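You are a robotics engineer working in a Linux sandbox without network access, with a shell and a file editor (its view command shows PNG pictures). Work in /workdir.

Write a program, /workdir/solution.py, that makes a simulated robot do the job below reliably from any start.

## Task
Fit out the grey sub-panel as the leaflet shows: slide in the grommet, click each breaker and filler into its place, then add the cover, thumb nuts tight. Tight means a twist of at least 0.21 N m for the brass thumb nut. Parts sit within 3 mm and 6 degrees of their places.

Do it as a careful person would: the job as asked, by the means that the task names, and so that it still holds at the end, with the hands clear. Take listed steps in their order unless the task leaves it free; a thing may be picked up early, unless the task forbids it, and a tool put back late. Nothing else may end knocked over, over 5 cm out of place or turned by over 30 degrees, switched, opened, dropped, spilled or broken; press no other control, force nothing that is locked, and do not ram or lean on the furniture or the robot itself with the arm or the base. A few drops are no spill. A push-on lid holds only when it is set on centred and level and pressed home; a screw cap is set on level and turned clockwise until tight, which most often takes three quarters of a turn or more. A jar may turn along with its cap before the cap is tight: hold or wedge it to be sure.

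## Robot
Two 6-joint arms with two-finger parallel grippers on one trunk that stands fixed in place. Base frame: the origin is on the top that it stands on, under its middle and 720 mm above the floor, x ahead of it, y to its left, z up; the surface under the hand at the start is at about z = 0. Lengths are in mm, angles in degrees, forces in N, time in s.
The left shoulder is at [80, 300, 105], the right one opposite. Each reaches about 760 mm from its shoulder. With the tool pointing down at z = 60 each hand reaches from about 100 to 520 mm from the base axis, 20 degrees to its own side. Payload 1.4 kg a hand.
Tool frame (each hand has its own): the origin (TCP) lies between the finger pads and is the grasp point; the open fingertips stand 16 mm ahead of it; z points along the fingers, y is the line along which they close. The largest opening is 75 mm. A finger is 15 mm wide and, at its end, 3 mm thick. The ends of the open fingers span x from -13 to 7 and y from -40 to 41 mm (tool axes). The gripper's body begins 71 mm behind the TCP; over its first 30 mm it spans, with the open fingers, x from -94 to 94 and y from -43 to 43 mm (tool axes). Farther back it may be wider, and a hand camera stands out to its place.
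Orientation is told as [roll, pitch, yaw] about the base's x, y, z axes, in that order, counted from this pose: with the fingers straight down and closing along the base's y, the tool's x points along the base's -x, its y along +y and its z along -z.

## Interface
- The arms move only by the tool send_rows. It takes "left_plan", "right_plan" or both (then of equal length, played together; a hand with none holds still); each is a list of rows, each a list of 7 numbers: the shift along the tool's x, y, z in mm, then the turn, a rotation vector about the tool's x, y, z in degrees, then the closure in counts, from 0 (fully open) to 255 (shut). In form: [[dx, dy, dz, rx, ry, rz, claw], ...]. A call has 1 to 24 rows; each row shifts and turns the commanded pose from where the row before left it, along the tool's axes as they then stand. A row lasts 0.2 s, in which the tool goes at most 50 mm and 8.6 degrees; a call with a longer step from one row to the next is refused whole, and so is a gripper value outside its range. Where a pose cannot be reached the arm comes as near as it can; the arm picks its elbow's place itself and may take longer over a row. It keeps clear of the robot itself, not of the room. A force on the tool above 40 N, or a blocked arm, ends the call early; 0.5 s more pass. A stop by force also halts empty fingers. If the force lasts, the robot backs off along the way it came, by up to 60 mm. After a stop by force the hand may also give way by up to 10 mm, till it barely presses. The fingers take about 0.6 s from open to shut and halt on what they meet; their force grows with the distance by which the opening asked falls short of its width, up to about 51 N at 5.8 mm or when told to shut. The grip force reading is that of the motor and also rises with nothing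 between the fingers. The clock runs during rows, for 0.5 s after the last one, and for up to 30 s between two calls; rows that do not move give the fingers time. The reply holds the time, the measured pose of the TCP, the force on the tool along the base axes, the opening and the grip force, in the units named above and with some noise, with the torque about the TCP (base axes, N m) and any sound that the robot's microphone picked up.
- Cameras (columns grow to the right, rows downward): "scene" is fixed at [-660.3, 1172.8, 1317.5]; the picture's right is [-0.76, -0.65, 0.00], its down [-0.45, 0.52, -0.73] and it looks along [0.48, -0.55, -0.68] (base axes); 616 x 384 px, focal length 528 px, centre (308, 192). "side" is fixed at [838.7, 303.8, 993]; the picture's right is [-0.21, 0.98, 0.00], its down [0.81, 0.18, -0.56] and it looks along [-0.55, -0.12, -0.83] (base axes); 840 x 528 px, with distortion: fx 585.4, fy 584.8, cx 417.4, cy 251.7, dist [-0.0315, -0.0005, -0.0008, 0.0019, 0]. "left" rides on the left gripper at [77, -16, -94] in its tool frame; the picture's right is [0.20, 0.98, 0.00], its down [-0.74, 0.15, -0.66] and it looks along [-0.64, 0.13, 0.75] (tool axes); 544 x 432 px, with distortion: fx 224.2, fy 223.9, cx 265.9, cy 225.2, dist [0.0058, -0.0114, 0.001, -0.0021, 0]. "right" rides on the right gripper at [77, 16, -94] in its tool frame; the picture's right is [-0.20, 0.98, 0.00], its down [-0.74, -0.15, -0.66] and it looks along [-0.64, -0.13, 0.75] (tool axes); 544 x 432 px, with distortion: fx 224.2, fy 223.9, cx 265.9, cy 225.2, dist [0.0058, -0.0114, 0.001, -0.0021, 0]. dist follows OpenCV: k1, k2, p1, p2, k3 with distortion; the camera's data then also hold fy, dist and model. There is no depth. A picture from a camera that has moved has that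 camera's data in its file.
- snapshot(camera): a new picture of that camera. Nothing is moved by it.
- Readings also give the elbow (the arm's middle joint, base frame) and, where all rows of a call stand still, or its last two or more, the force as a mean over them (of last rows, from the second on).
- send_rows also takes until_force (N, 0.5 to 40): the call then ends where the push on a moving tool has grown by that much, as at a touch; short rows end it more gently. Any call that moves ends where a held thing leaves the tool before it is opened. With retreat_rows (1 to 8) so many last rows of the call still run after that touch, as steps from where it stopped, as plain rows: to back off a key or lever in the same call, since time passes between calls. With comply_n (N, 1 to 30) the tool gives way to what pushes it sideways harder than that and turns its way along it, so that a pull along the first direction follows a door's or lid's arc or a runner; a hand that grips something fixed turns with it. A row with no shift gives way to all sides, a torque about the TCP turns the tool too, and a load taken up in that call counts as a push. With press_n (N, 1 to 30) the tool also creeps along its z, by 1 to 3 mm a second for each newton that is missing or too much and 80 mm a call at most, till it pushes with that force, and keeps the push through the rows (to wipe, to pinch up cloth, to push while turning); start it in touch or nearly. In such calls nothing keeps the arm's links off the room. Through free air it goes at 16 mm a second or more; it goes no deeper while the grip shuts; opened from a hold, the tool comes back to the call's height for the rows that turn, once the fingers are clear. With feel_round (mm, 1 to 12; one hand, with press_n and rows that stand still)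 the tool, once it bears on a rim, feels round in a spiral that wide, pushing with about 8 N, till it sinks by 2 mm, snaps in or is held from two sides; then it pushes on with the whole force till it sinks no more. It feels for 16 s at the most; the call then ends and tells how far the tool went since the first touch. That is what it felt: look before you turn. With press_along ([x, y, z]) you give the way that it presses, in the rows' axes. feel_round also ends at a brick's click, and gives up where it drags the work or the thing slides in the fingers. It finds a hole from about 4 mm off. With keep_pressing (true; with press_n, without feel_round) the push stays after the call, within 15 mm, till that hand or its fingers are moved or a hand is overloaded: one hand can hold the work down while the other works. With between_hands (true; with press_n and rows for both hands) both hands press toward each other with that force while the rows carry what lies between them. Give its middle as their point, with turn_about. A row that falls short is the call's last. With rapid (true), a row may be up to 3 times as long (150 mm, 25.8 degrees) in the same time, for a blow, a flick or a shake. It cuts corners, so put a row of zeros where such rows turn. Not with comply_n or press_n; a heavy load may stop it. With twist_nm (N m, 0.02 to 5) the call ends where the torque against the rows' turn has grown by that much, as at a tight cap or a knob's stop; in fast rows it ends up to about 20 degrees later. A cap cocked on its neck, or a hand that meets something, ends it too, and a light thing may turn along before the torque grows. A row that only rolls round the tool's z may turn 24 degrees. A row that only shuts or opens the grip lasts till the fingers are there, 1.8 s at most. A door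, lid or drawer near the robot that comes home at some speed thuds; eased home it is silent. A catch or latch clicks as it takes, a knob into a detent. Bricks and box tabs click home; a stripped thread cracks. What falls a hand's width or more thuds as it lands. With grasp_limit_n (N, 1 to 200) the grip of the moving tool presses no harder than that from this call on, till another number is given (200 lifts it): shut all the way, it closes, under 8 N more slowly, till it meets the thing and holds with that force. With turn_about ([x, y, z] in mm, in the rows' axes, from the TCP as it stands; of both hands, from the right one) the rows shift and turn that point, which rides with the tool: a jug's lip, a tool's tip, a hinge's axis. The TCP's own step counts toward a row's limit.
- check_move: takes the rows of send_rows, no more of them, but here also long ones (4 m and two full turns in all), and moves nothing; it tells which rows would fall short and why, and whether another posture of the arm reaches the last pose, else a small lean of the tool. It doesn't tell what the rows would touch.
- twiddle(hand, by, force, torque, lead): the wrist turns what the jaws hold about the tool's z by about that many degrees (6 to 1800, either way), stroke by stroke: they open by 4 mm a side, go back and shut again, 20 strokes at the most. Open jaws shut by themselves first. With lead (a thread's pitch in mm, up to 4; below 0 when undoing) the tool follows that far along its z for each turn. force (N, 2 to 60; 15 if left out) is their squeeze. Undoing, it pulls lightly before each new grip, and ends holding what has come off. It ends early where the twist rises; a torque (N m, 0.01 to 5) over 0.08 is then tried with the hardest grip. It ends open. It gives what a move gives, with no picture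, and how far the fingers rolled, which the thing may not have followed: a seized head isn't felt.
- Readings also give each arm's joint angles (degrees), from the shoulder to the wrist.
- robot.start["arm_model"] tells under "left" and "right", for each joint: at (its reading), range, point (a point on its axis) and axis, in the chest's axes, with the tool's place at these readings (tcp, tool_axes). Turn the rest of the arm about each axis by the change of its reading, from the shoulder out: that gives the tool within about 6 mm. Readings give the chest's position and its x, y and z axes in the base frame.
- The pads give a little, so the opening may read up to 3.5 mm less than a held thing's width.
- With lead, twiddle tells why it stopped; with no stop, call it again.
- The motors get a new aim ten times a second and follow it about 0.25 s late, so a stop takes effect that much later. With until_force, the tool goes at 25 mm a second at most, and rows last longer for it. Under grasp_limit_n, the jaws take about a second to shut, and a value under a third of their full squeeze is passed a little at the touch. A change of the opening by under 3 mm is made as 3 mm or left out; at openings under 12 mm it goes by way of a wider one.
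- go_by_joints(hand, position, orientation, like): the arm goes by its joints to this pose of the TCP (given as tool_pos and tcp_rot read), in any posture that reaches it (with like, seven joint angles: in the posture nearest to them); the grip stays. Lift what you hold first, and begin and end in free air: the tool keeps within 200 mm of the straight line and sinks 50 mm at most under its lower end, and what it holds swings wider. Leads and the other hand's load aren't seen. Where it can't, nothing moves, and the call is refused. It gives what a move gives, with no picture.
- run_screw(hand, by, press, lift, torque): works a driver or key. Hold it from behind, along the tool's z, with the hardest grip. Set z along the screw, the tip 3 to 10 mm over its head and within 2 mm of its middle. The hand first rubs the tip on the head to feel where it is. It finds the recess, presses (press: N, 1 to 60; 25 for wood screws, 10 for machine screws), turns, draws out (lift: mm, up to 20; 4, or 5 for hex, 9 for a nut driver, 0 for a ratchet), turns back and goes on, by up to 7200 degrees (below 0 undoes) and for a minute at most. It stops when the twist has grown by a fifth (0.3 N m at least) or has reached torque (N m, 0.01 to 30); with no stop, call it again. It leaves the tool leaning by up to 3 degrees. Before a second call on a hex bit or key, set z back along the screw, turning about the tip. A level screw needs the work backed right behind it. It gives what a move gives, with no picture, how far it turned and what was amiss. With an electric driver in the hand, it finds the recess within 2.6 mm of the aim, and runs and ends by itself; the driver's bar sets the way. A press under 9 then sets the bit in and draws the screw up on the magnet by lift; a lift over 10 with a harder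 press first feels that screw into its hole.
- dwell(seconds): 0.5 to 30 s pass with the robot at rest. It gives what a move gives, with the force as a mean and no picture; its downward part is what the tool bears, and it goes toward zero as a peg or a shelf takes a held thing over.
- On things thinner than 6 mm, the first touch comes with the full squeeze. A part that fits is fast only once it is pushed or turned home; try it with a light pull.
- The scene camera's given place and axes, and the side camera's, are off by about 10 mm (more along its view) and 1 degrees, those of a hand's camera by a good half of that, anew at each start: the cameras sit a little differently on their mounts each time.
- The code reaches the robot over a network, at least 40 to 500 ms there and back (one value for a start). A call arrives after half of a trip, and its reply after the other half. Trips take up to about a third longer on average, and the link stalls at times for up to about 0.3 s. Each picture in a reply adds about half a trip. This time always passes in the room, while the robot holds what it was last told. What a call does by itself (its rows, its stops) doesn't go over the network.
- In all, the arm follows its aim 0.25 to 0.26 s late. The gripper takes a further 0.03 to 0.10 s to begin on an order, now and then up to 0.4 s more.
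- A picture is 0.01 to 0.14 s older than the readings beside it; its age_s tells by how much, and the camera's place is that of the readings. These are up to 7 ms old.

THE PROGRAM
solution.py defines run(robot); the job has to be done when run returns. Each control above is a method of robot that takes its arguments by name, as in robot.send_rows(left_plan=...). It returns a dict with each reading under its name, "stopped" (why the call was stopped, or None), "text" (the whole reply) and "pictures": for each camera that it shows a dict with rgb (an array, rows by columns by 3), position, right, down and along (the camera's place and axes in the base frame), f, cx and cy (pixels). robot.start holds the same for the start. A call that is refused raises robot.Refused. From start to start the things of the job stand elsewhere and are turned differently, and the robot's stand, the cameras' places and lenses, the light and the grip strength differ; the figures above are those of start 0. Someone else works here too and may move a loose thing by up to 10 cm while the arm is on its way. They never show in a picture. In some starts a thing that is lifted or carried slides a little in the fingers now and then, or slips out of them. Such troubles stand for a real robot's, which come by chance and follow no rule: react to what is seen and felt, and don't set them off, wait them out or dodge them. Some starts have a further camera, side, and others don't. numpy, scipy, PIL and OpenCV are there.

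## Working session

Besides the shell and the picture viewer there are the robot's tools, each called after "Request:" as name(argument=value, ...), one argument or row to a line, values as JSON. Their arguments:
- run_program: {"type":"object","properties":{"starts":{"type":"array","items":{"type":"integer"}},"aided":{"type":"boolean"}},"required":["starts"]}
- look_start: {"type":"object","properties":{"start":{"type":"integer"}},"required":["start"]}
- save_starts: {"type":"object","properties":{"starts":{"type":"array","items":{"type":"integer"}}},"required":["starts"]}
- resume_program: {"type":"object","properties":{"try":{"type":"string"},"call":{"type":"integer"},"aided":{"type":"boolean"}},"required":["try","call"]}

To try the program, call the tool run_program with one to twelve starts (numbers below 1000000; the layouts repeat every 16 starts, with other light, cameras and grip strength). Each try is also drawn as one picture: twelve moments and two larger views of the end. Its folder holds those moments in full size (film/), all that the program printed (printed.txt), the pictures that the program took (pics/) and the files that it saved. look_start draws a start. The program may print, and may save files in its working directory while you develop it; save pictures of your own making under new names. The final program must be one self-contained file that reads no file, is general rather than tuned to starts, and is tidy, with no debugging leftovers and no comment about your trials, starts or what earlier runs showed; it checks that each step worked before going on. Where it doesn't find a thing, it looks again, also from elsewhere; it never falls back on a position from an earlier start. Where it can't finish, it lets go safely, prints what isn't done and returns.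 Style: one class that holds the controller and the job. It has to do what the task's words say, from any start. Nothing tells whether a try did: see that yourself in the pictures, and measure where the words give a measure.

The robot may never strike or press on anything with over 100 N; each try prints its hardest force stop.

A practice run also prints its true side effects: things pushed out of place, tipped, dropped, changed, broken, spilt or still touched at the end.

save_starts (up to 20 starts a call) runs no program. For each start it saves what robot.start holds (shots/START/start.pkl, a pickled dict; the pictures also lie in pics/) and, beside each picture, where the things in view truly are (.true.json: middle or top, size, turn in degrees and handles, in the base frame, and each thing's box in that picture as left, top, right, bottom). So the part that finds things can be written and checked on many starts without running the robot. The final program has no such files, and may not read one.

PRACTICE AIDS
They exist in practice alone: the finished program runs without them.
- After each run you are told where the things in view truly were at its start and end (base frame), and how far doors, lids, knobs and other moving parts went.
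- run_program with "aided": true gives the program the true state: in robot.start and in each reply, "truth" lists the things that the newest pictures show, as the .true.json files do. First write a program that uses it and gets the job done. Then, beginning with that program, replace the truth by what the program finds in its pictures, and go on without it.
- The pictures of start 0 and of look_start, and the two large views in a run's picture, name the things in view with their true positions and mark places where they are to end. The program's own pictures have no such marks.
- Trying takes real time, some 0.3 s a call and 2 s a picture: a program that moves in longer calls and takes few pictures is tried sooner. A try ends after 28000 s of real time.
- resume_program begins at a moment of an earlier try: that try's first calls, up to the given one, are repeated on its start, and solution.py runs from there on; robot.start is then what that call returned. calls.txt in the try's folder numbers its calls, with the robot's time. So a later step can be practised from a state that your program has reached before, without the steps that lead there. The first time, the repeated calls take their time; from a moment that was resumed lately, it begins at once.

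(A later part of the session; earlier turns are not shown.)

```bash
cd /workdir && cat src/c_sight.py src/c_stray.py
```

```text
# Pictures are read as brightness, red against blue and green against both.
OPPONENTS = np.array([[1 / 3, 1 / 3, 1 / 3], [0.7, 0, -0.7], [-0.4, 0.8, -0.4]], np.float32)
TINTS = np.array([(tints[0], tints[-1]) for _, *tints in MATERIALS.values()]) @ OPPONENTS.T
CLOUD_ROWS = np.concatenate(list(CLOUDS.values()), dtype=np.float32)
CLOUD_NAMES = np.array([name for name, rows in CLOUDS.items() for _ in rows])
CLOUD_MATERIALS = np.array([[name in material[0].split() for material in MATERIALS.values()] for name in CLOUD_NAMES], np.float32)


def project(lens, points):
    """The pixels at which points, told in the camera's frame, show."""
    depth = np.maximum(points[..., Z], 1.0)
    x, y = np.clip(points[..., X] / depth, -4, 4), np.clip(points[..., Y] / depth, -4, 4)
    k1, k2, p1, p2, _ = lens["dist"]
    r2 = np.minimum(x * x + y * y, 3)
    gain = 1 + r2 * (k1 + r2 * k2)
    return np.stack([lens["f"] * (x * gain + 2 * p1 * x * y + p2 * (r2 + 2 * x * x)) + lens["cx"],
                     lens["fy"] * (y * gain + p1 * (r2 + 2 * y * y) + 2 * p2 * x * y) + lens["cy"]], -1)


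def pixels_of(view, points):
    return project(view.lens, carry(inverse(view.camera), points))


def rays_of(view, pixels):
    """The directions, in the base frame, in which the pixels look."""
    lens = view.lens
    rays = np.c_[(pixels - (lens["cx"], lens["cy"])) / lens["f"], np.ones(len(pixels))]
    rays[:, :2] += (pixels - project(lens, rays)) / lens["f"]
    return rays @ view.camera[:3, :3].T


def on_level(view, pixels, height):
    """Where the pixels' rays meet a level plane."""
    eye, rays = view.camera[:3, 3], rays_of(view, pixels)
    return eye + rays * (height - eye[Z]) / np.minimum(rays[:, Z:], -1e-3)


def sample(image, pixels):
    """The image's values at the pixels; zero outside it."""
    spots = pixels.reshape(-1, 2).astype(np.float32)
    padded = np.resize(spots, (len(spots) // 256 + 1, 256, 2)) if len(spots) else np.zeros((1, 1, 2), np.float32)
    values = cv2.remap(image, padded, None, cv2.INTER_LINEAR).reshape(-1, *image.shape[2:])
    return values[:len(spots)].reshape(pixels.shape[:-1] + image.shape[2:])


def finger_outline(side, width):
    """For each finger, the corners of its outline as the hand's camera sees it, in the tool's frame."""
    return [((np.array(corners) + (0, sign * width / 2, 0)) * (1, -side, 1))[::-side]
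            for sign, corners in FINGER_OUTLINES.items()]


def hand_mask(lens, side, width, mount):
    """One where the hand does not hide the room from its camera."""
    clear = np.zeros(lens["rgb"].shape[:2], np.uint8)
    clear[4:-4, 4:-4] = 1
    rail = np.transpose(grid((4, -90), (-62, 62), (-67, -85)))
    carriages = [np.transpose(grid((7, -30), sign * (width / 2 + np.array([-2, 26])), (-64, -75))) for sign in (-1, 1)]
    for corners in finger_outline(side, width) + carriages + [rail]:
        hull = cv2.convexHull(project(lens, carry(inverse(mount), corners)).round().astype(np.int32))
        cv2.fillConvexPoly(clear, hull, 0)
        cv2.polylines(clear, [hull], True, 0, 7)
    return clear.astype(np.float32)


def table_brightness(colour):
    brightness, redness, greenness = colour[::4, ::4].reshape(-1, 3).T
    wooden = (np.abs(redness / (brightness + 0.05) - 0.27) < 0.12) & (np.abs(greenness) < 0.02) & (brightness > 0.22)
    return np.median(np.r_[brightness[wooden], np.full(600, 0.44)])


def chart(view, pixels, things):
    """For those of the pixels that are clear of the hand: how like each material they are, and what the things put there."""
    pixels = pixels[sample(view.clear, pixels) > 0.99]
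    colour = sample(view.colour, pixels + 0.5)
    features = np.c_[np.log((colour[:, 0] + 0.03) / (view.brightness + 0.03)), colour[:, 1:] / (colour[:, :1] + 0.05)]
    odds = (1 + (((features[:, None] - CLOUD_ROWS[:, :3]) / CLOUD_ROWS[:, 3:]) ** 2).sum(-1) / 8) ** -5.5 / CLOUD_ROWS[:, 3:].prod(1)
    clouds = odds / odds.sum(1, keepdims=True)
    likeness = clouds @ CLOUD_MATERIALS
    rays = rays_of(view, pixels)
    depth, material, level = cast(view.camera[:3, 3], rays, gather(things))
    return Record(pixels=pixels, rays=rays, colour=colour, clouds=clouds, likeness=likeness, depth=depth, material=material,
                  level=level, explained=likeness[np.arange(len(rays)), material])


def pixels_over(view, points, count):
    """About so many pixels, evenly over the patch of the picture that the points span."""
    outline = pixels_of(view, points).clip(0, view.clear.shape[::-1])
    return np.transpose(grid(*np.linspace(outline.min(0), outline.max(0), int(count**0.5)).T))


def local_tints(view, things):
    """The colour of each material, on tops and on sides, in the part of the picture that shows the first thing."""
    patch = chart(view, pixels_over(view, carry(things[0].pose, things[0].shape.corners), 600), things)
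    weights = np.eye(len(MATERIALS))[patch.material, :, None] * (patch.explained * [patch.level, 1 - patch.level]).T[:, None]
    return (np.einsum("nmk,nc->mkc", weights, patch.colour) + 4 * TINTS) / (weights.sum(0)[..., None] + 4)


def seen_edges(view, thing, pose, others):
    """The thing's edges that should show: rows of point, direction and the colour step across them."""
    eye = view.camera[:3, 3]
    edges = thing.shape.edges
    edges = edges[sample(view.clear, pixels_of(view, carry(pose, edges[:, :3]))) > 0.99]
    things = [Record(shape=thing.shape, pose=pose)] + others
    boxes, tints = gather(things), TINTS if thing.kind == "panel" else local_tints(view, things)
    rays = carry(pose, edges[:, :3]) - eye
    shows = (cast(eye, rays, boxes)[0] > 0.996) & (rays @ view.camera[:3, Z] > 20)
    edges, rays = edges[shows], rays[shows]
    across = np.cross(rays, edges[:, 3:] @ pose[:3, :3].T)
    step, usable = 0, norm(across) > 0.25 * norm(rays)
    across *= (norm(rays) / norm(across) / view.lens["f"])[:, None]
    for sign in (-1, 1):
        _, material, level = cast(eye, rays + sign * across, boxes)
        step = step + sign * (tints[material, 0] * level[:, None] + tints[material, 1] * (1 - level[:, None]))
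        usable &= material != NUMBER["other"]
    usable &= norm(step) > 0.07
    return np.c_[edges[usable], step[usable] / norm(step[usable])[:, None]]


def edge_pixels(view, edges, pose):
    """Where the edges show, and the picture's directions across them."""
    points = carry(pose, edges[:, :3])
    pixels = pixels_of(view, points)
    along = pixels_of(view, points + edges[:, 3:6] @ pose[:3, :3].T) - pixels
    return points, pixels, along[:, ::-1] * (-1, 1) / (norm(along)[:, None] + 1e-9)


def find_steps(view, pixels, normals, steps, reach):
    """How far off, across each edge, the picture has its colour step, and how strong that is."""
    offsets = np.arange(-reach - 1.5, reach + 1.6, 0.5)
    spots = pixels[:, None] + offsets[:, None] * normals[:, None]
    along = 1.2 * normals[:, None, ::-1] * (1, -1)
    profile = np.einsum("ntc,nc->nt", sum(sample(view.colour, spots + k * along) for k in (-1, 0, 1)), steps) / 3
    rise = (profile[:, 4:] + profile[:, 3:-1] - profile[:, 1:-3] - profile[:, :-4]) / 2
    before, here, after, offsets = rise[:, :-2], rise[:, 1:-1], rise[:, 2:], offsets[3:-3]
    merit = np.minimum(here, 0.12 + 0.2 * here) * np.exp(-0.5 * (offsets / (0.8 * reach)) ** 2)
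    merit = np.where((here >= before) & (here > after), merit, -1)
    best = np.arange(len(pixels)), merit.argmax(1)
    fine = 0.25 * (before - after)[best] / np.minimum((before - 2 * here + after)[best], -1e-6)
    return np.where(merit[best] > 0, [offsets[best[1]] + fine, here[best]], 0)


def align(view, edges, pose, expected, spread, reaches):
    """Move the pose till its edges lie on the picture's, given an expected pose and its covariance."""
    stiffness = np.linalg.inv(spread)
    for reach in reaches:
        points, pixels, normals = edge_pixels(view, edges, pose)
        offsets, strength = find_steps(view, pixels, normals, edges[:, 6:], reach)
        local = carry(inverse(view.camera), points)
        pull = np.c_[normals, -(normals * local[:, :2]).sum(1) / local[:, Z]] * view.lens["f"] / local[:, Z:]
        pull = pull @ view.camera[:3, :3].T
        slopes = np.c_[pull, np.radians(np.cross(points - pose[:3, 3], pull))]
        away, twist = twist_between(expected, pose), np.zeros(6)
        for tolerance in np.array([2, 2, 1, 1, 1]) * max(0.45, reach / 4):
            misfit = offsets - slopes @ twist
            weights = np.clip(strength / 0.08, 0, 1) ** 2 / (1 + (misfit / tolerance) ** 2) ** 2
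            information = slopes.T @ (slopes * weights[:, None])
            evidence = slopes.T @ (weights * offsets)
            twist = np.linalg.solve(information + stiffness, evidence - stiffness @ away)
        pose = nudge(pose, twist)
    agrees = (np.abs(misfit) < 0.8) & (strength > 0.025)
    bearings = np.radians(np.arange(0, 180, 15))
    holding = (slopes[:, :2] @ [np.cos(bearings), np.sin(bearings)] / norm(slopes[:, :2])[:, None].clip(1e-6)) ** 4
    firm = (agrees * np.clip(strength / 0.1, 0, 1)) @ holding
    return Record(pose=pose, information=information, evidence=evidence - information @ twist, edges=edges, agrees=agrees,
                  share=agrees.sum() / max(len(edges), 1), support=((firm + 1) / (holding.sum(0) + 2)).min(), hold=firm.min())


def rough_align(view, edges, pose, spread, blurs, random):
    """Seek the pose at which the edges best meet the blurred picture's, by rounds of random trials."""
    edges = edges[::len(edges) // 300 + 1]
    normals = edge_pixels(view, edges, pose)[2]
    wanted = (normals[:, :, None] * edges[:, None, 6:]).reshape(-1, 6)
    centre = np.zeros(6)
    for blur in blurs:
        smooth = cv2.GaussianBlur(view.colour, (0, 0), blur) * blur * 2.5
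        slopes = np.dstack(np.gradient(smooth, axis=(1, 0))) * view.clear[..., None]
        twists = random.multivariate_normal(centre, spread, 500)
        pixels = pixels_of(view, carry(nudge(pose, twists), edges[:, :3]))
        met = np.concatenate([sample(slopes[..., i:i + 3].copy(), pixels) for i in (0, 3)], -1)
        best = twists[np.argsort(-np.clip((met * wanted).sum(-1), -0.05, 0.12).sum(1))[:25]]
        centre, spread = best[:5].mean(0), np.cov(best.T) + 0.05 * spread
    return nudge(pose, centre)


def gains(view, patch, form, poses):
    """By how many pixels a charted patch is better explained with a shape at each of the poses, and how many it takes up."""
    count = len(patch.rays)
    eyes = np.repeat(inverse(poses)[:, :3] @ view.camera[:, 3], count, 0)
    depth, material, _ = cast(eyes, (patch.rays @ poses[:, :3, :3]).reshape(-1, 3), form)
    shows = (depth.reshape(-1, count) < patch.depth) & (patch.material != NUMBER["other"])
    return (shows * (patch.likeness[np.arange(count), material.reshape(-1, count)] - patch.explained)).sum(1), shows.sum(1)


def best_rest(view, patch, form, rest, spot, random):
    """The pose, resting thus near a spot, at which a shape best explains a charted patch; and its gain, if marked."""
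    scale = np.array([0.3 * form.radius, 0.3 * form.radius, 60])
    swing = 180 if form is not SHAPES["leaflet"] else 5
    trials = np.c_[spot + random.normal(size=(160, 2)) * scale[:2], random.uniform(-swing, swing, 160)]
    for shrink in (0.4, 0.22, 0.12, 0.06):
        poses = shift(*trials[:, :2].T) @ turn(Z, trials[:, 2]) @ rest
        scores, sizes = gains(view, patch, form, poses)
        best = np.argsort(-scores)[:int(20 * shrink) + 1]
        trials = np.r_[trials[best], random.choice(trials[best], 70) + random.normal(size=(70, 3)) * shrink * scale * (1, 1, swing / 180)]
    return poses[best[0]], scores[best[0]] * (scores[best[0]] > 0.42 * sizes[best[0]])


def wrong_way_up(view, pose):
    """Whether a near view from above tells against a nut's pose: the top of its disc is smooth unless the hub stands on it."""
    up, sight = pose[Z, Z], view.camera[:3, 3] - pose[:3, 3]
    spokes = carry(turn(Z, np.arange(0, 360, 15)), np.array([(radius, 0, 18 if up > 0 else 6.5) for radius in range(4, 10)]))
    pixels = pixels_of(view, carry(pose, spokes.reshape(-1, 3))).reshape(len(spokes), -1, 2)
    if abs(up) < 0.99 or not norm(sight) < min(230, 2 * sight[Z]) or sample(view.clear, pixels).min() < 0.5:
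        return False
    brightness = sample(view.colour, pixels)[..., 0]
    roughness = np.median(np.ptp(brightness, axis=1)) / brightness.mean()
    return roughness > 0.35 if up > 0 else roughness < 0.25


def standards(thing):
    """What a fit needs to be believed: the share of its edges that agree, in all and in its weakest direction, and the
    share of the thing that is in the picture; more is asked the first time. Last, a fit's own error in place and turn."""
    first, later, floor = {"panel": ((0.5, 0.2, 0.2), (0.5, 0.2, 0.2), (0.15, 0.04)),
                           "cover": ((0.65, 0.45, 0.45), (0.52, 0.38, 0.2), (0.8, 0.5)),
                           "leaflet": ((0.75, 0.5, 0.15), (0.65, 0.4, 0.15), (6, 2)),
                           }.get(thing.kind, ((0.45, 0.21, 0.75), (0.45, 0.21, 0.55), (1.0, 1.0)))
    return Record(**dict(zip(("share", "support", "showing"), later if thing.sightings else first)), floor=floor)


# The robot's own mast and the feet of its arms.
FIXTURES = Record(kind="fixtures", pose=np.eye(4), shape=shape(
    [("other", about(50), about(50), (0, 90)), ("other", (-160, 30), about(30), (90, 900))]
    + [("other", (24, 100), about(102, side * SHOULDER_Y), (0, 8)) for side in (-1, 1)]
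    + [box for side in (-1, 1) for radius, height in ((38, (8, 62)), (52, (62, 145)))
       for box in placed(shift(60, side * SHOULDER_Y), disc("other", radius, height, 6))]))


# A thing that has fallen may lie anyhow, on anything. It is sought in many pictures at once.
SIDES = Rotation.random(400, random_state=0).as_matrix()[:, Z]
BEARINGS = 8
GROMMET_RINGS = np.concatenate([shift(x, 0, 18.5) @ turn(X, np.arange(0, 360, 360 / radius)) @ shift(z=radius)
                                for x in (-7, 7) for radius in (6, 11)])


def standing_out(form, edges, side):
    """How long each of a shape's edges looks from a side; zero where it is hidden, or where a face goes on across it."""
    across = np.cross(side, edges[:, 3:])
    eyes = edges[:, :3] + 500 * side + np.multiply.outer((0, -0.7, 0.7), across / norm(across)[:, None])
    depth, material, _ = np.reshape(cast(eyes.reshape(-1, 3), np.tile(-side, (3 * len(edges), 1)), form), (3, 3, -1))
    return norm(across) * (depth[0] > 499.5), (np.abs(depth[1] + depth[2] - 1000) > 0.6) | (material[1] != material[2])


def skin(form):
    """Points on a shape's faces and edges, from its middle, and what share of them each stands for as seen from each side."""
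    faces = []
    for frame, half, material in zip(form.frames, form.half, form.material):
        for axis, sign in itertools.product((X, Y, Z), (-1, 1)):
            counts = np.where(np.arange(3) == axis, 1, np.ceil(9 * half / form.radius))
            spots = np.transpose(grid(*((2 * np.arange(count) + 1) / count - 1 for count in counts))) + sign * np.eye(3)[axis]
            outward = sign * frame[:3, axis] * 4 * half.prod() / half[axis] / len(spots)
            faces += [(*point, *outward, material) for point in carry(frame, spots * half)]
    faces = np.array(faces)
    shows = np.array([cast(faces[:, :3] + 500 * side, np.tile(-side, (len(faces), 1)), form)[0] > 499.5 for side in SIDES])
    layers = sum(gaps(faces[:, :3], frame[None], half[None]) < 0.01 for frame, half in zip(form.frames, form.half))
    areas = (SIDES @ faces[:, 3:6].T).clip(0) * shows / layers
    outside = areas.any(0)
    rings = GROMMET_RINGS if form is SHAPES["grommet"] else GROMMET_RINGS[:0]
    edges = np.r_[form.edges, np.c_[rings[:, :3, 3], rings[:, :3, Y]]]
    lengths, marked = np.swapaxes([standing_out(form, edges, side) for side in SIDES], 0, 1)
    lengths[:, :len(form.edges)] *= marked[:, :len(form.edges)]
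    used = np.flatnonzero(lengths.mean(0) > 0.05)
    used = used[::len(used) // 150 * 2 + 1]
    return Record(faces=np.float32(faces[outside, :3] - form.middle), materials=faces[outside, 6].astype(int),
                  edges=np.float32(edges[used] - np.pad(form.middle, (0, 3))),
                  areas=areas[:, outside] / areas.sum(1).mean(), lengths=lengths[:, used] / lengths[:, used].sum(1).mean())


def bearing_of(normals):
    return np.round(np.arctan2(normals[..., Y], normals[..., X]) / np.pi * BEARINGS).astype(int) % BEARINGS


def fresh_edges(view, things, plain):
    """For each bearing, where the plain part of the picture has an edge that no thing accounts for; blurred and sharp."""
    colour = cv2.GaussianBlur(view.colour, (0, 0), 0.8)
    slopes = np.array(np.gradient(colour, axis=(1, 0))) / (colour[..., :1] + 0.15)
    angles = np.arange(BEARINGS) * np.pi / BEARINGS
    across = norm(np.tensordot(np.c_[np.cos(angles), np.sin(angles)].astype(np.float32), slopes, 1))
    edges = np.tanh((across - 2 * np.roll(across, BEARINGS // 2, 0)).clip(0) / 0.03) * plain
    for thing in things:
        _, pixels, normals = edge_pixels(view, seen_edges(view, thing, thing.pose, things), thing.pose)
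        for pixel, normal, bearing in zip(pixels, normals, bearing_of(normals)):
            ends = (pixel + np.outer((-3, 3), normal[::-1] * (1, -1))).round().astype(int).tolist()
            for near in (-1, 0, 1):
                cv2.line(edges[(bearing + near) % BEARINGS], *map(tuple, ends), 0, 4)
    return [np.float16([(cv2.GaussianBlur(layer, (0, 0), blur) - cv2.GaussianBlur(layer, (0, 0), 4 * blur + 4)) * (1 + blur / 2)
                        for layer in edges]) for blur in (3, 1)]


def find_clues(views, things, background):
    """For each view, maps of what speaks for a further thing: fresh edges, and for each material how much better its
    colours suit a pixel than those that the scenery there is seen to have. The leaflet's print tells nothing."""
    height, width = views[0].clear.shape
    pixels = np.transpose(grid(np.arange(1, width, 3.0), np.arange(1, height, 3.0)))
    patches = [chart(view, pixels, things + view.others + background) for view in views]
    usual = np.repeat(CLOUD_MATERIALS.T[:, None] * 10, 2, 1)
    for patch in patches:
        np.add.at(usual, (patch.material, np.int8(patch.level > 0.5)), patch.clouds)
    usual /= usual.sum(-1, keepdims=True)
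    for view, patch in zip(views, patches):
        plain = ~np.isin(patch.material, (NUMBER["other"], NUMBER["paper"]))
        depth = np.minimum(patch.depth, view.camera[Z, 3] / np.maximum(-patch.rays[:, Z], 0.01))
        expected = (patch.clouds * usual[patch.material, np.int8(patch.level > 0.5)]).sum(1, keepdims=True)
        fair = 1 / CLOUD_MATERIALS.sum(0)
        gain = np.log((patch.likeness * fair + 0.02) / (np.minimum(expected, fair) + 0.02)) * plain[:, None]
        maps = np.zeros((height // 3 + 1, width // 3 + 1, 2 + len(MATERIALS)), np.float32)
        maps[tuple((patch.pixels // 3).astype(int).T[::-1])] = np.c_[depth, plain, gain]
        plain = cv2.erode(np.kron(maps[..., 1], np.ones((3, 3), np.float32))[:height, :width], np.ones((5, 5)))
        yield Record(view=view, depth=maps[..., 0], gain=maps[..., 2:], edges=fresh_edges(view, things, plain))


def spot_in(clue, local):
    """The rows and columns at which points, told in the camera's frame, would show, and whether nothing hides them."""
    height, width = clue.view.clear.shape
    pixels = project(clue.view.lens, local) + 0.5
    column, row = pixels[..., X].clip(0, width - 1).astype(int), pixels[..., Y].clip(0, height - 1).astype(int)
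    return row, column, (local[..., Z] > 40) & (local[..., Z] < clue.depth[row // 3, column // 3] + 3)


def weigh(clues, surface, poses, sharp):
    """For each pose, summed over the views: the gain in colour, the share of the edges met, and the share that shows."""
    totals = np.zeros((3, len(poses)))
    for clue in clues:
        local = np.float32(inverse(clue.view.camera) @ poses)
        side = (np.einsum("nij,ni->nj", local[:, :3, :3], local[:, :3, 3]) @ SIDES.T).argmin(1)
        row, column, shows = spot_in(clue, carry(local, surface.faces))
        areas = shows * surface.areas[side]
        colour = clue.gain[row // 3, column // 3, surface.materials]
        points, along = carry(local, surface.edges[:, :3]), surface.edges[:, 3:] @ np.swapaxes(local[:, :3, :3], 1, 2)
        along = along[..., :2] * points[..., Z:] - points[..., :2] * along[..., Z:]
        row, column, shows = spot_in(clue, points)
        met = clue.edges[sharp][bearing_of(along[..., ::-1] * (-1, 1)), row, column]
        totals += (colour * areas).sum(1), (met * shows * surface.lengths[side]).sum(1), areas.sum(1)
    return totals


def stray_trials(clues, kind, surface, last, reach, random):
    """Random poses of a thing's middle near its last one, turned the less the larger the thing is.

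    Most have a bit of its material where the views agree on that colour."""
    form = SHAPES[kind]
    material, last = NUMBER.get(kind, form.material[0]), last @ shift(*form.middle)
    cells = np.transpose(grid(*(last[:2, 3:] + np.arange(-reach, reach, 6.0)), np.arange(5, 110, 6.0)))
    votes = np.zeros(len(cells))
    for clue in clues:
        row, column, shows = spot_in(clue, carry(inverse(clue.view.camera), cells))
        votes += clue.gain[row // 3, column // 3, material] * shows
    odds = votes.clip(1e-3) ** 3
    poses = shift(*random.choice(cells, 16000, p=odds / odds.sum()).T)
    poses[:, :3, :3] = Rotation.from_rotvec(random.normal(size=(len(poses), 3)) * (75 / form.radius) ** 2).as_matrix() @ last[:3, :3]
    poses = poses @ shift(*-random.choice(surface.faces[surface.materials == material], len(poses)).T)
    nearby = np.exp(-(4 * norm(cells[:, :2] - last[:2, 3]) / reach) ** 2)
    poses[::3, :3, 3] = random.choice(cells, len(poses[::3]), p=nearby / nearby.sum())
    return np.r_[[last], poses]


def stray_pose(clues, kind, last, reach, things, random):
    """The pose in which a thing, lying among the others near its last pose, best explains the clues; and their weights there."""
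    form, surface = SHAPES[kind], skin(SHAPES[kind])
    scale = np.repeat((form.radius**0.5 / 6, 15 / form.radius**0.5), 3)
    trials = stray_trials(clues, kind, surface, last, reach, random)[:, None]
    for keep, step in ((200, 5), (100, 4), (60, 3), (40, 3), (30, 2), (20, 2), (12, 1.5), (8, 1), (4, 1), (2, 0.7), (1, 0.4), (1, 0)):
        parts = np.array_split(trials.reshape(-1, 4, 4), 1 + trials.size // 8000)
        scores = np.concatenate([(1, 2, 0) @ weigh(clues, surface, part, step < 1.5) for part in parts]).reshape(len(trials), -1)
        scores -= (norm(trials[..., :2, 3] - last[:2, 3]) / 120) ** 2
        best = np.argsort(-scores.max(1))[:4 * keep]
        poses, scores = trials[best, scores[best].argmax(1)], scores[best].max(1)
        points = carry(poses @ shift(*-form.middle), form.hull)
        gap = np.minimum(room_around(points, 0, things), points[..., Z]).min(1)
        buried = room_around(poses[:, :3, 3], 0, things) < -step
        best = np.argsort((np.abs(gap) - 3 - 2 * step).clip(0) + 20 * buried - scores)[:keep]
        twists = random.normal(size=(min(2400 // keep, 200), 6)) * scale * step
        flips = random.choice(np.array([UPRIGHT, UPSIDE_DOWN, DOWN]), len(twists), p=(1, 0, 0) if kind == "cover" else (0.7, 0.15, 0.15))
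        trials = np.array([np.r_[[pose], nudge(pose, twists) @ flips] for pose in poses[best]])
    colour, edges, showing = weigh(clues, surface, trials[0, :1], True)[:, 0]
    return Record(pose=trials[0, 0] @ shift(*-form.middle), colour=colour, edges=edges, showing=showing, gap=gap[best[0]])
```

```bash
cd /workdir && cat src/d_filter.py src/e_look.py
```

```text
class PanelFitter:
    """The controller and the job."""

    def __init__(self, robot):
        self.robot = robot
        self.troubles = (RuntimeError, ValueError, robot.Refused)
        self.random = np.random.default_rng(0)
        self.things = []
        self.entered = 0
        self.panel = None
        self.working = None
        self.done = 0
        self.clicked = False
        self.losses = []
        self.covariance = np.diag(np.r_[TRUNK_ERRORS, ARM_ERRORS, ARM_ERRORS] ** 2)
        self.trunk_errors = np.zeros(3)
        self.arms = [Record(name=name, side=side, states=3 + np.arange(len(ARM_ERRORS)) + i * len(ARM_ERRORS),
                            errors=np.zeros(len(ARM_ERRORS)), joints=None, claw=0, load=None, spheres=arm_spheres(side),
                            lens=robot.start["pictures"][name], grey=np.zeros(3), finger_looks=0, panel_looks=0)
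                     for i, (name, side) in enumerate((("right", -1), ("left", 1)))]
        self.read(robot.start)
        for arm in self.arms:
            arm.given_mount = inverse(chain(arm.side, arm.joints)[6]) @ camera_pose(arm.lens)

    # What is known of the arms and the things: one Kalman filter.

    def read(self, reply):
        """Take in a reply's readings. Joints that have moved have new play."""
        self.clicked |= "snap" in reply.get("text", "")
        for arm in self.arms:
            roll, pitch, yaw = reply[arm.name + "_tcp_rot"]
            tool = shift(*reply[arm.name + "_tool_pos"]) @ turn(Z, yaw) @ turn(Y, pitch) @ turn(X, roll) @ DOWN
            joints = solve_joints(arm.side, tool)
            if arm.joints is not None:
                kept, play = np.exp(-norm(joints - arm.joints) / 25 - np.abs(joints - arm.joints) / 10), arm.states[PLAY]
                arm.errors[PLAY] *= kept
                self.covariance[play] *= kept[:, None]
                self.covariance[:, play] *= kept
                self.covariance[play, play] += ARM_ERRORS[PLAY] ** 2 * (1 - kept**2)
            arm.joints, arm.width = joints, reply[arm.name + "_grip_width"]
            arm.force, arm.moment = np.array(reply[arm.name + "_contact_force"]), np.array(reply[arm.name + "_moment"])
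            if arm.load:
                arm.load.pose = self.tool(arm) @ arm.load.grip

    def trunk(self):
        height, roll, pitch = self.trunk_errors
        return shift(z=height) @ turn(X, roll) @ turn(Y, pitch)

    def links(self, arm, joints=None):
        """Where the arm's links and its tool truly are at these readings, by default the present ones."""
        joints = arm.joints if joints is None else joints
        bias = (error_terms(arm.side, joints) * arm.errors[JOINT_ERRORS].reshape(4, 6)).sum(-2)
        links = self.trunk() @ chain(arm.side, joints + bias)
        links[..., 6, :, :] = links[..., 6, :, :] @ shift(*arm.errors[HAND_ERROR])
        return links

    def joints_for(self, arm, tool):
        """The readings at which the tool truly has these poses."""
        true = solve_joints(arm.side, inverse(self.trunk()) @ tool @ shift(*-arm.errors[HAND_ERROR]))
        return true - (error_terms(arm.side, true - arm.errors[:6]) * arm.errors[JOINT_ERRORS].reshape(4, 6)).sum(-2)

    def tool(self, arm):
        return self.links(arm)[6]

    @staticmethod
    def mount(arm):
        return nudge(arm.given_mount, arm.errors[MOUNT_ERROR])

    def add(self, arm, kind, pose, doubt):
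        """Enter a thing that rests where the arm has seen or left it; its x, y and yaw join the filter."""
        taken = {thing.states[0] for thing in self.things}
        states = np.arange(3) + next(i for i in itertools.count(self.arms[-1].states[-1] + 1, 3) if i not in taken)
        self.entered += 1
        thing = Record(number=self.entered, kind=kind, shape=SHAPES[kind], pose=pose, states=states, sightings=0, misses=0,
                       seen_from=np.zeros(3), votes=np.zeros(len(CLOUD_ROWS)), failures=[], stray=False)
        self.covariance = np.pad(self.covariance, (0, max(0, states[-1] + 1 - len(self.covariance))))
        self.covariance[states] = self.covariance[:, states] = 0
        self.covariance[states, states] = np.square(doubt)
        ties = np.eye(len(self.covariance))
        ties[states] = 2 * ties[states] - self.sensitivity(arm, thing, pose)[[0, 1, 5]]
        self.covariance = ties @ self.covariance @ ties.T
        self.things.append(thing)
        return thing

    def forget(self, thing):
        self.things = [other for other in self.things if other is not thing]

    def doubt(self, thing):
        """A thing may have moved: it has to be found anew, beginning where it was."""
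        thing.misses += 1
        self.losses = [(kind, pose) for kind, pose in self.losses if kind != thing.kind or norm((pose - thing.pose)[:3, 3]) > 60]
        self.losses.append((thing.kind, thing.pose))

    def sensitivity(self, arm, thing, pose):
        """How the thing's pose, as the arm's camera sees it, changes with each state."""
        links, slopes = self.links(arm), np.zeros((6, len(self.covariance)))
        axes = np.r_[links[range(6), :3, JOINT_AXES], links[6, :3, :3].T, np.eye(3)[:2]]
        pivots = np.r_[links[:6, :3, 3], np.tile((links[6] @ self.mount(arm))[:3, 3], (3, 1)), np.zeros((2, 3))]
        turns = -np.c_[np.radians(np.cross(axes, pose[:3, 3] - pivots)), axes].T
        shifts = np.r_[-links[6, :3, :3], np.zeros((3, 3))]
        slopes[:, arm.states[MOUNT_ERROR]] = np.c_[shifts, turns[:, 6:9]]
        if thing:
            slopes[:, arm.states[JOINT_ERRORS]] = np.tile(turns[:, :6], 4) * error_terms(arm.side, arm.joints).ravel()
            slopes[:, arm.states[HAND_ERROR]] = shifts
            slopes[Z, 0], slopes[:, 1:3] = -1, turns[:, 9:]
            slopes[[0, 1, 5], thing.states] = 1
        return slopes

    def absorb(self, view, thing, fit, floor):
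        """Correct the filter by the fit of a thing, or with none of the fingers; floor is a fit's own error."""
        arm, before = view.arm, view.camera
        softening = np.linalg.inv(np.eye(6) + fit.information @ np.diag(np.repeat(floor, 3) ** 2))
        information, evidence = softening @ fit.information, softening @ fit.evidence
        change = np.zeros(len(self.covariance))
        for _ in range(3):
            moved = view.camera @ inverse(before)
            axes, seen = np.kron(np.eye(2), moved[:3, :3]), moved @ fit.pose
            slopes = axes.T @ self.sensitivity(arm, thing, seen)
            miss = axes.T @ twist_between(thing.pose if thing else self.tool(arm), seen) + slopes @ change
            reach = self.covariance @ slopes.T
            gain = reach @ np.linalg.inv(np.eye(6) + information @ slopes @ reach)
            step = gain @ (information @ miss + evidence) - change
            change += step
            self.trunk_errors += step[:3]
            for other in self.arms:
                other.errors += step[other.states]
            for other in self.things:
                x, y, yaw = step[other.states]
                other.pose = nudge(other.pose, (x, y, 0, 0, 0, yaw))
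            view.camera = self.tool(arm) @ self.mount(arm)
        if arm.load:
            arm.load.pose = self.tool(arm) @ arm.load.grip
        self.covariance -= gain @ information @ reach.T
        self.covariance = (self.covariance + self.covariance.T) / 2

    # Looking.

    def view_of(self, arm, picture):
        """A hand camera's picture, white-balanced on the grey fingers, which also tell how it is mounted."""
        rgb = picture["rgb"].astype(np.float32) / 255
        mask = hand_mask(picture, arm.side, arm.width, self.mount(arm))
        arm.grey += np.median(rgb[cv2.erode(1 - mask, np.ones((31, 31))) > 0], 0) + 0.01
        rgb *= arm.grey.mean() / arm.grey
        view = Record(arm=arm, lens=picture, rgb=rgb, colour=rgb @ OPPONENTS.T, clear=np.ones_like(mask),
                      camera=self.tool(arm) @ self.mount(arm), others=[self.body(other) for other in self.arms if other is not arm])
        view.brightness = table_brightness(view.colour)
        if arm.finger_looks < 4 and arm.width > OPEN_WIDTH - 1:
            self.fit_fingers(view)
        view.clear = hand_mask(picture, arm.side, arm.width, self.mount(arm))
        return view

    def fit_fingers(self, view):
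        arm, rows = view.arm, []
        for corners in finger_outline(arm.side, arm.width):
            for start, end in zip(corners, corners[1:]):
                count = max(2, int(norm(end - start) / 2.5))
                rows += [(*(start + (end - start) * (i + 0.5) / count), *(start - end) / norm(end - start), 0.6, 0.8, 0)
                         for i in range(count)]
        edges, tool = np.array(rows), self.tool(arm)
        slopes = self.sensitivity(arm, None, tool)
        spread = slopes @ self.covariance @ slopes.T
        start = tool if arm.finger_looks else rough_align(view, edges, tool, 2 * spread, (5, 3, 2), self.random)
        fit = align(view, edges, start, tool, spread, (4, 3, 2, 2))
        if fit.share > 0.55:
            self.absorb(view, None, fit, (0.3, 0.1))
            arm.finger_looks += 1
        return fit

    def body(self, arm, margin=0):
        """An arm's links and hand as boxes, for the other arm to avoid and for pictures to leave out."""
        links = self.links(arm)
        boxes = [("other", about(42), about(42), (0, 300), links[1]), ("other", (0, 290), about(42), (10, 105), links[2]),
                 ("other", (-48, 96), about(48), (-120, 0), links[3]),
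                 ("other", (-94, 107), about(60), (-166, -70), links[6]), ("other", (-65, 7), about(60), (-70, 16), links[6])]
        form = shape(boxes)
        form.half += margin
        return Record(kind="arm", shape=form, pose=np.eye(4))

    def surroundings(self):
        """The walls, and what lies beyond this work place."""
        middle = self.panel.pose[Y, 3] if self.panel else -280
        wall, end = middle + WALL_BESIDE_PANEL, middle - WALL_BESIDE_PANEL - 30
        boxes = [("other", (720, 900), about(2000), (0, 900)), ("other", (-200, 900), (wall, wall + 200), (0, 900)),
                 ("other", (-2000, -70), about(2000), (-1, 0)), ("other", about(2000), (end - 2000, end), (-1, 0))]
        return [FIXTURES] + [Record(shape=shape([box]), pose=np.eye(4)) for box in boxes]

    def scenery(self, view, skip=None):
        """All that may show in a picture."""
        return [thing for thing in self.things + [view.arm.load] if thing and thing is not skip] + view.others

    def neighbours(self, view, thing, pose):
        """What may show in front of a thing or behind it."""
        eye = view.camera[:3, 3]
        line = carry(pose, thing.shape.middle[None])[0] - eye
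        others = [FIXTURES]
        for other in self.scenery(view, thing):
            offset = carry(other.pose, other.shape.middle[None])[0] - eye
            aside = norm(np.cross(offset, line)) / norm(line)
            if aside < other.shape.radius + 1.5 * thing.shape.radius * max(1, norm(offset) / norm(line)):
                others.append(other)
        return others

    def fit(self, view, thing, start, expected, spread, reach=7):
        """Fit a thing's edges to a picture."""
        fit, others = Record(pose=start), self.neighbours(view, thing, start)
        for reaches in ((reach, 0.6 * reach + 1, 3), (3, 2, 2)):
            edges = seen_edges(view, thing, fit.pose, others)
            if len(edges) < 12:
                return None
            fit = align(view, edges, fit.pose, expected, spread, reaches)
        away = twist_between(expected, fit.pose)
        fit.surprise = away @ np.linalg.solve(spread, away)
        return fit

    def colours_of(self, view, thing, pose):
        """The share of the thing that has the right colours at this pose, and the clouds that its cap shows."""
        patch = chart(view, pixels_over(view, carry(pose, thing.shape.corners), 700), self.neighbours(view, thing, pose))
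        depth, material, _ = cast(view.camera[:3, 3], patch.rays, gather([Record(shape=thing.shape, pose=pose)]))
        shows = depth < patch.depth
        cap = shows & (material == NUMBER.get(thing.kind))
        match = (patch.likeness[shows, material[shows]].sum() + 1) / (shows.sum() + 2)
        return match, patch.clouds[cap].sum(0) / (cap.sum() + 30)

    def spread_of(self, view, thing):
        slopes = self.sensitivity(view.arm, thing, thing.pose)
        return slopes @ self.covariance @ slopes.T + np.diag(np.repeat(np.maximum(standards(thing).floor, (1, 0.4)) / 2, 3) ** 2)

    def track(self, view, thing):
        """Measure a known thing anew. True: it is there. False: it should show but doesn't. None: can't tell.

        One picture can't measure a thing that lies askew; it only shows if its colours are gone."""
        middle = carry(thing.pose, thing.shape.middle[None])
        distance = norm(middle[0] - view.camera[:3, 3])
        showing = sample(view.clear, pixels_of(view, carry(thing.pose, thing.shape.footprint))).mean()
        needs = standards(thing)
        if showing < needs.showing or distance > SIGHT + thing.shape.radius:
            return None
        if thing.kind in GRASPS and askew(thing.kind, thing.pose[None])[0] == 2:
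            return None if self.colours_of(view, thing, thing.pose)[0] > 0.4 else False
        spread = self.spread_of(view, thing)
        doubt = np.sqrt(np.trace(spread[:3, :3])) + np.radians(np.sqrt(np.trace(spread[3:, 3:]))) * thing.shape.radius / 2
        doubt *= view.lens["f"] / distance
        for rough in (False, True) if doubt < 5 or not thing.sightings else (True, True):
            start = thing.pose
            if rough:
                edges = seen_edges(view, thing, start, [])
                if len(edges) < 20:
                    return None
                start = rough_align(view, edges, start, 4 * spread, (5, 3.5, 2.5, 2), self.random)
            fit = self.fit(view, thing, start, thing.pose, spread)
            if not fit or len(fit.edges) < (100 if thing is self.panel else 30):
                return None
            match, cap = self.colours_of(view, thing, fit.pose)
            coloured = match > (0.35 if thing.sightings > 1 and fit.share > 0.62 else 0.55)
            if fit.share > needs.share and fit.support > needs.support and coloured and fit.surprise < 30:
                if thing.kind == "nut" and wrong_way_up(view, fit.pose):
                    return False
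                self.absorb(view, thing, fit, needs.floor)
                self.count_sighting(view, thing, fit, cap)
                return True
        return False

    @staticmethod
    def count_sighting(view, thing, fit, cap):
        """A sighting counts if it is from a new place and fixes the thing both ways.

        All of them decide a cap's colour. Glare whitens any cap, so a little colour is enough."""
        thing.misses = 0
        if fit.hold > (1 if thing.shape.radius < 100 else 3) and norm(view.camera[:3, 3] - thing.seen_from) > 40:
            thing.sightings, thing.seen_from = thing.sightings + 1, view.camera[:3, 3]
        thing.votes += cap
        if thing.kind in POLES:
            votes = {colour: thing.votes @ (CLOUD_NAMES == colour) for colour in POLES} | {"white": 0.05 * thing.votes.sum()}
            votes[thing.kind] += 0.02
            thing.kind = max((colour for colour in POLES if POLES[colour] == POLES[thing.kind]), key=votes.get)
            thing.shape = SHAPES[thing.kind]

    def missing(self):
        """The kinds of which fewer are known for sure than there have to be."""
        known = [thing.kind for thing in self.things if thing.sightings > 1 and not thing.misses]
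        known += [arm.load.kind for arm in self.arms if arm.load] + INVENTORY[:self.done]
        return [kind for kind in TUMBLES if known.count(kind) < INVENTORY.count(kind)]

    def guesses(self, view, seed, scenery):
        """What could rest where a pixel looks, and how much of the picture each guess explains."""
        for kind, tumbles in TUMBLES.items():
            form = SHAPES[kind]
            spot = on_level(view, seed[None], min(form.middle[Z], 25))[0]
            reach = min(1.6 * form.radius + 10, form.radius + 50) * view.lens["f"] / norm(spot - view.camera[:3, 3])
            window = np.clip([seed - reach, seed + reach], 0, view.clear.shape[::-1])
            patch = chart(view, np.transpose(grid(*np.linspace(*window, 22).T)), scenery)
            telling = patch.likeness[:, NUMBER.get(kind, form.material[0])] - patch.explained
            if (telling > 0.5).sum() > (2 if form.radius < 100 else 25):
                for tumble, usual in tumbles:
                    pose, gain = best_rest(view, patch, form, resting(kind, tumble), spot[:2], self.random)
                    rays = rays_of(view, seed + 3.0 * np.array([(0, 0), (0, 1), (0, -1), (1, 0), (-1, 0)]))
                    if np.isfinite(cast(view.camera[:3, 3], rays, gather([Record(shape=form, pose=pose)]))[0]).any():
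                        yield Record(gain=gain * np.ptp(window, axis=0).prod(), usual=usual, kind=kind, shape=form, pose=pose)

    def shortlist(self, view, guesses):
        """The two best guesses, by their colours, their edges and how usual they are."""
        most = max([guess.gain for guess in guesses], default=0)
        guesses = [guess for guess in guesses if guess.gain > 0.8 * most]
        for guess in guesses:
            fit = len(guesses) > 1 and self.fit(view, guess, guess.pose, guess.pose, np.diag(np.square([4, 4, 1, 1, 1, 7])))
            guess.merit = guess.gain / most + (fit.share if fit else 0) + 0.15 * guess.usual
        return sorted(guesses, key=lambda guess: -guess.merit)[:2]

    def discover(self, view):
        """Enter what the picture shows and the map lacks, from the thickest unexplained patch on."""
        height, width = view.clear.shape
        pixels = np.transpose(grid(np.arange(0, width, 4.0), np.arange(0, height, 4.0)))
        untried, changed = np.ones((height // 4, width // 4), np.uint8), True
        for _ in range(12):
            if changed:
                scenery = [thing for thing in self.scenery(view) if not getattr(thing, "misses", 0)] + self.surroundings()
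                whole = chart(view, pixels, scenery)
                distance = norm(on_level(view, whole.pixels, 15) - view.camera[:3, 3])
                cells = tuple((whole.pixels // 4).astype(int).T[::-1])
                odd = np.zeros_like(untried)
                odd[cells] = (whole.explained < 0.35) & (distance < SIGHT + 40)
            thickness = (cv2.distanceTransform(odd, cv2.DIST_L2, 3) * untried)[cells] - 0.5
            thickness *= np.where(thickness > 1, 4 * distance / view.lens["f"], 0)
            if thickness.max() < 5 or not self.missing():
                return
            seed = whole.pixels[thickness.argmax()]
            radius = (1.5 * thickness.max() + 12) * view.lens["f"] / distance[thickness.argmax()] / 4
            cv2.circle(untried, tuple(map(int, seed // 4)), int(radius), 0, -1)
            guesses = self.shortlist(view, list(self.guesses(view, seed, scenery)))
            changed = any(self.admit(view, guess.kind, guess.pose) for guess in guesses)

    def admit(self, view, kind, pose):
        """Try a guess; if it holds, it takes the place of what it contradicts."""
        if kind not in self.missing():
            return False
        doubted = [thing for thing in self.things if thing.misses]
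        self.things = [thing for thing in self.things if not thing.misses]
        slack = 3 + SHAPES[kind].radius / 20
        thing = self.add(view.arm, kind, pose, (slack, slack, 7 if SHAPES[kind].radius < 100 else 3))
        found = self.track(view, thing) and thing.sightings > 0
        self.things += doubted
        for other in [other for other in self.things if found and other is not thing]:
            if room_around(carry(thing.pose, thing.shape.footprint), 0, [other]).min() < -5:
                if other is not self.panel and (other.misses or other.sightings < 2):
                    self.forget(other)
                else:
                    found = False
        if found:
            alike = [other for other in self.things if other.kind == kind]
            if len(alike) > INVENTORY[self.done:].count(kind):
                self.forget(max(alike, key=lambda other: (other.misses, -other.sightings)))
        else:
            self.forget(thing)
        return found

    def bar_guesses(self, view):
        """Poses of the panel, from patches that could be its copper bus bar."""
        redness = np.minimum(view.colour[..., 1], view.colour[..., 1] - 2 * view.colour[..., 2])
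        warm = (redness > 0.045) & (view.colour[..., 0] > 0.3) & (view.clear > 0)
        _, labels, stats, _ = cv2.connectedComponentsWithStats(cv2.erode(warm.astype(np.uint8), np.ones((3, 3))))
        for label in np.flatnonzero((stats[:, 4] > 120) & (stats[:, 4] < 9000)):
            spots = on_level(view, np.argwhere(labels == label)[:, ::-1], 16)[:, :2]
            centre, sides, angle = cv2.minAreaRect(spots.astype(np.float32))
            if 8 < min(sides) < 26 and 60 < max(sides) < 210:
                yaw = (angle + 90 * (sides[0] > sides[1]) + 90) % 180 - 90
                for slide in {0, *np.round(np.array([-1, 1]) * max(0, 78 - max(sides) / 2) / 15) * 15}:
                    yield shift(*centre) @ turn(Z, yaw) @ shift(y=slide)

    def seek_panel(self, view):
        """Find the panel without trusting the arm's readings."""
        for guess in self.bar_guesses(view):
            panel = self.panel or self.add(view.arm, "panel", guess, (60, 60, 20))
            ray = (guess[:3, 3] - view.camera[:3, 3]) / norm(guess[:3, 3] - view.camera[:3, 3])
            loose = np.diag(np.square([3.0, 3, 3, 4, 4, 3]))
            loose[:3, :3] += 20**2 * np.outer(ray, ray) + 10**2 * np.outer(guess[:3, Y], guess[:3, Y])
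            edges = seen_edges(view, panel, guess, [])
            if len(edges) > 300:
                start = rough_align(view, edges, guess, loose, (7, 5, 3.5, 2.5, 2), self.random)
                fit = self.fit(view, panel, start, panel.pose, self.spread_of(view, panel))
                if fit and fit.share > 0.53 and fit.agrees.sum() > 230 and fit.surprise < 30:
                    self.absorb(view, panel, fit, standards(panel).floor)
                    self.panel = panel
                    return True
            if not self.panel:
                self.forget(panel)
        return False
```

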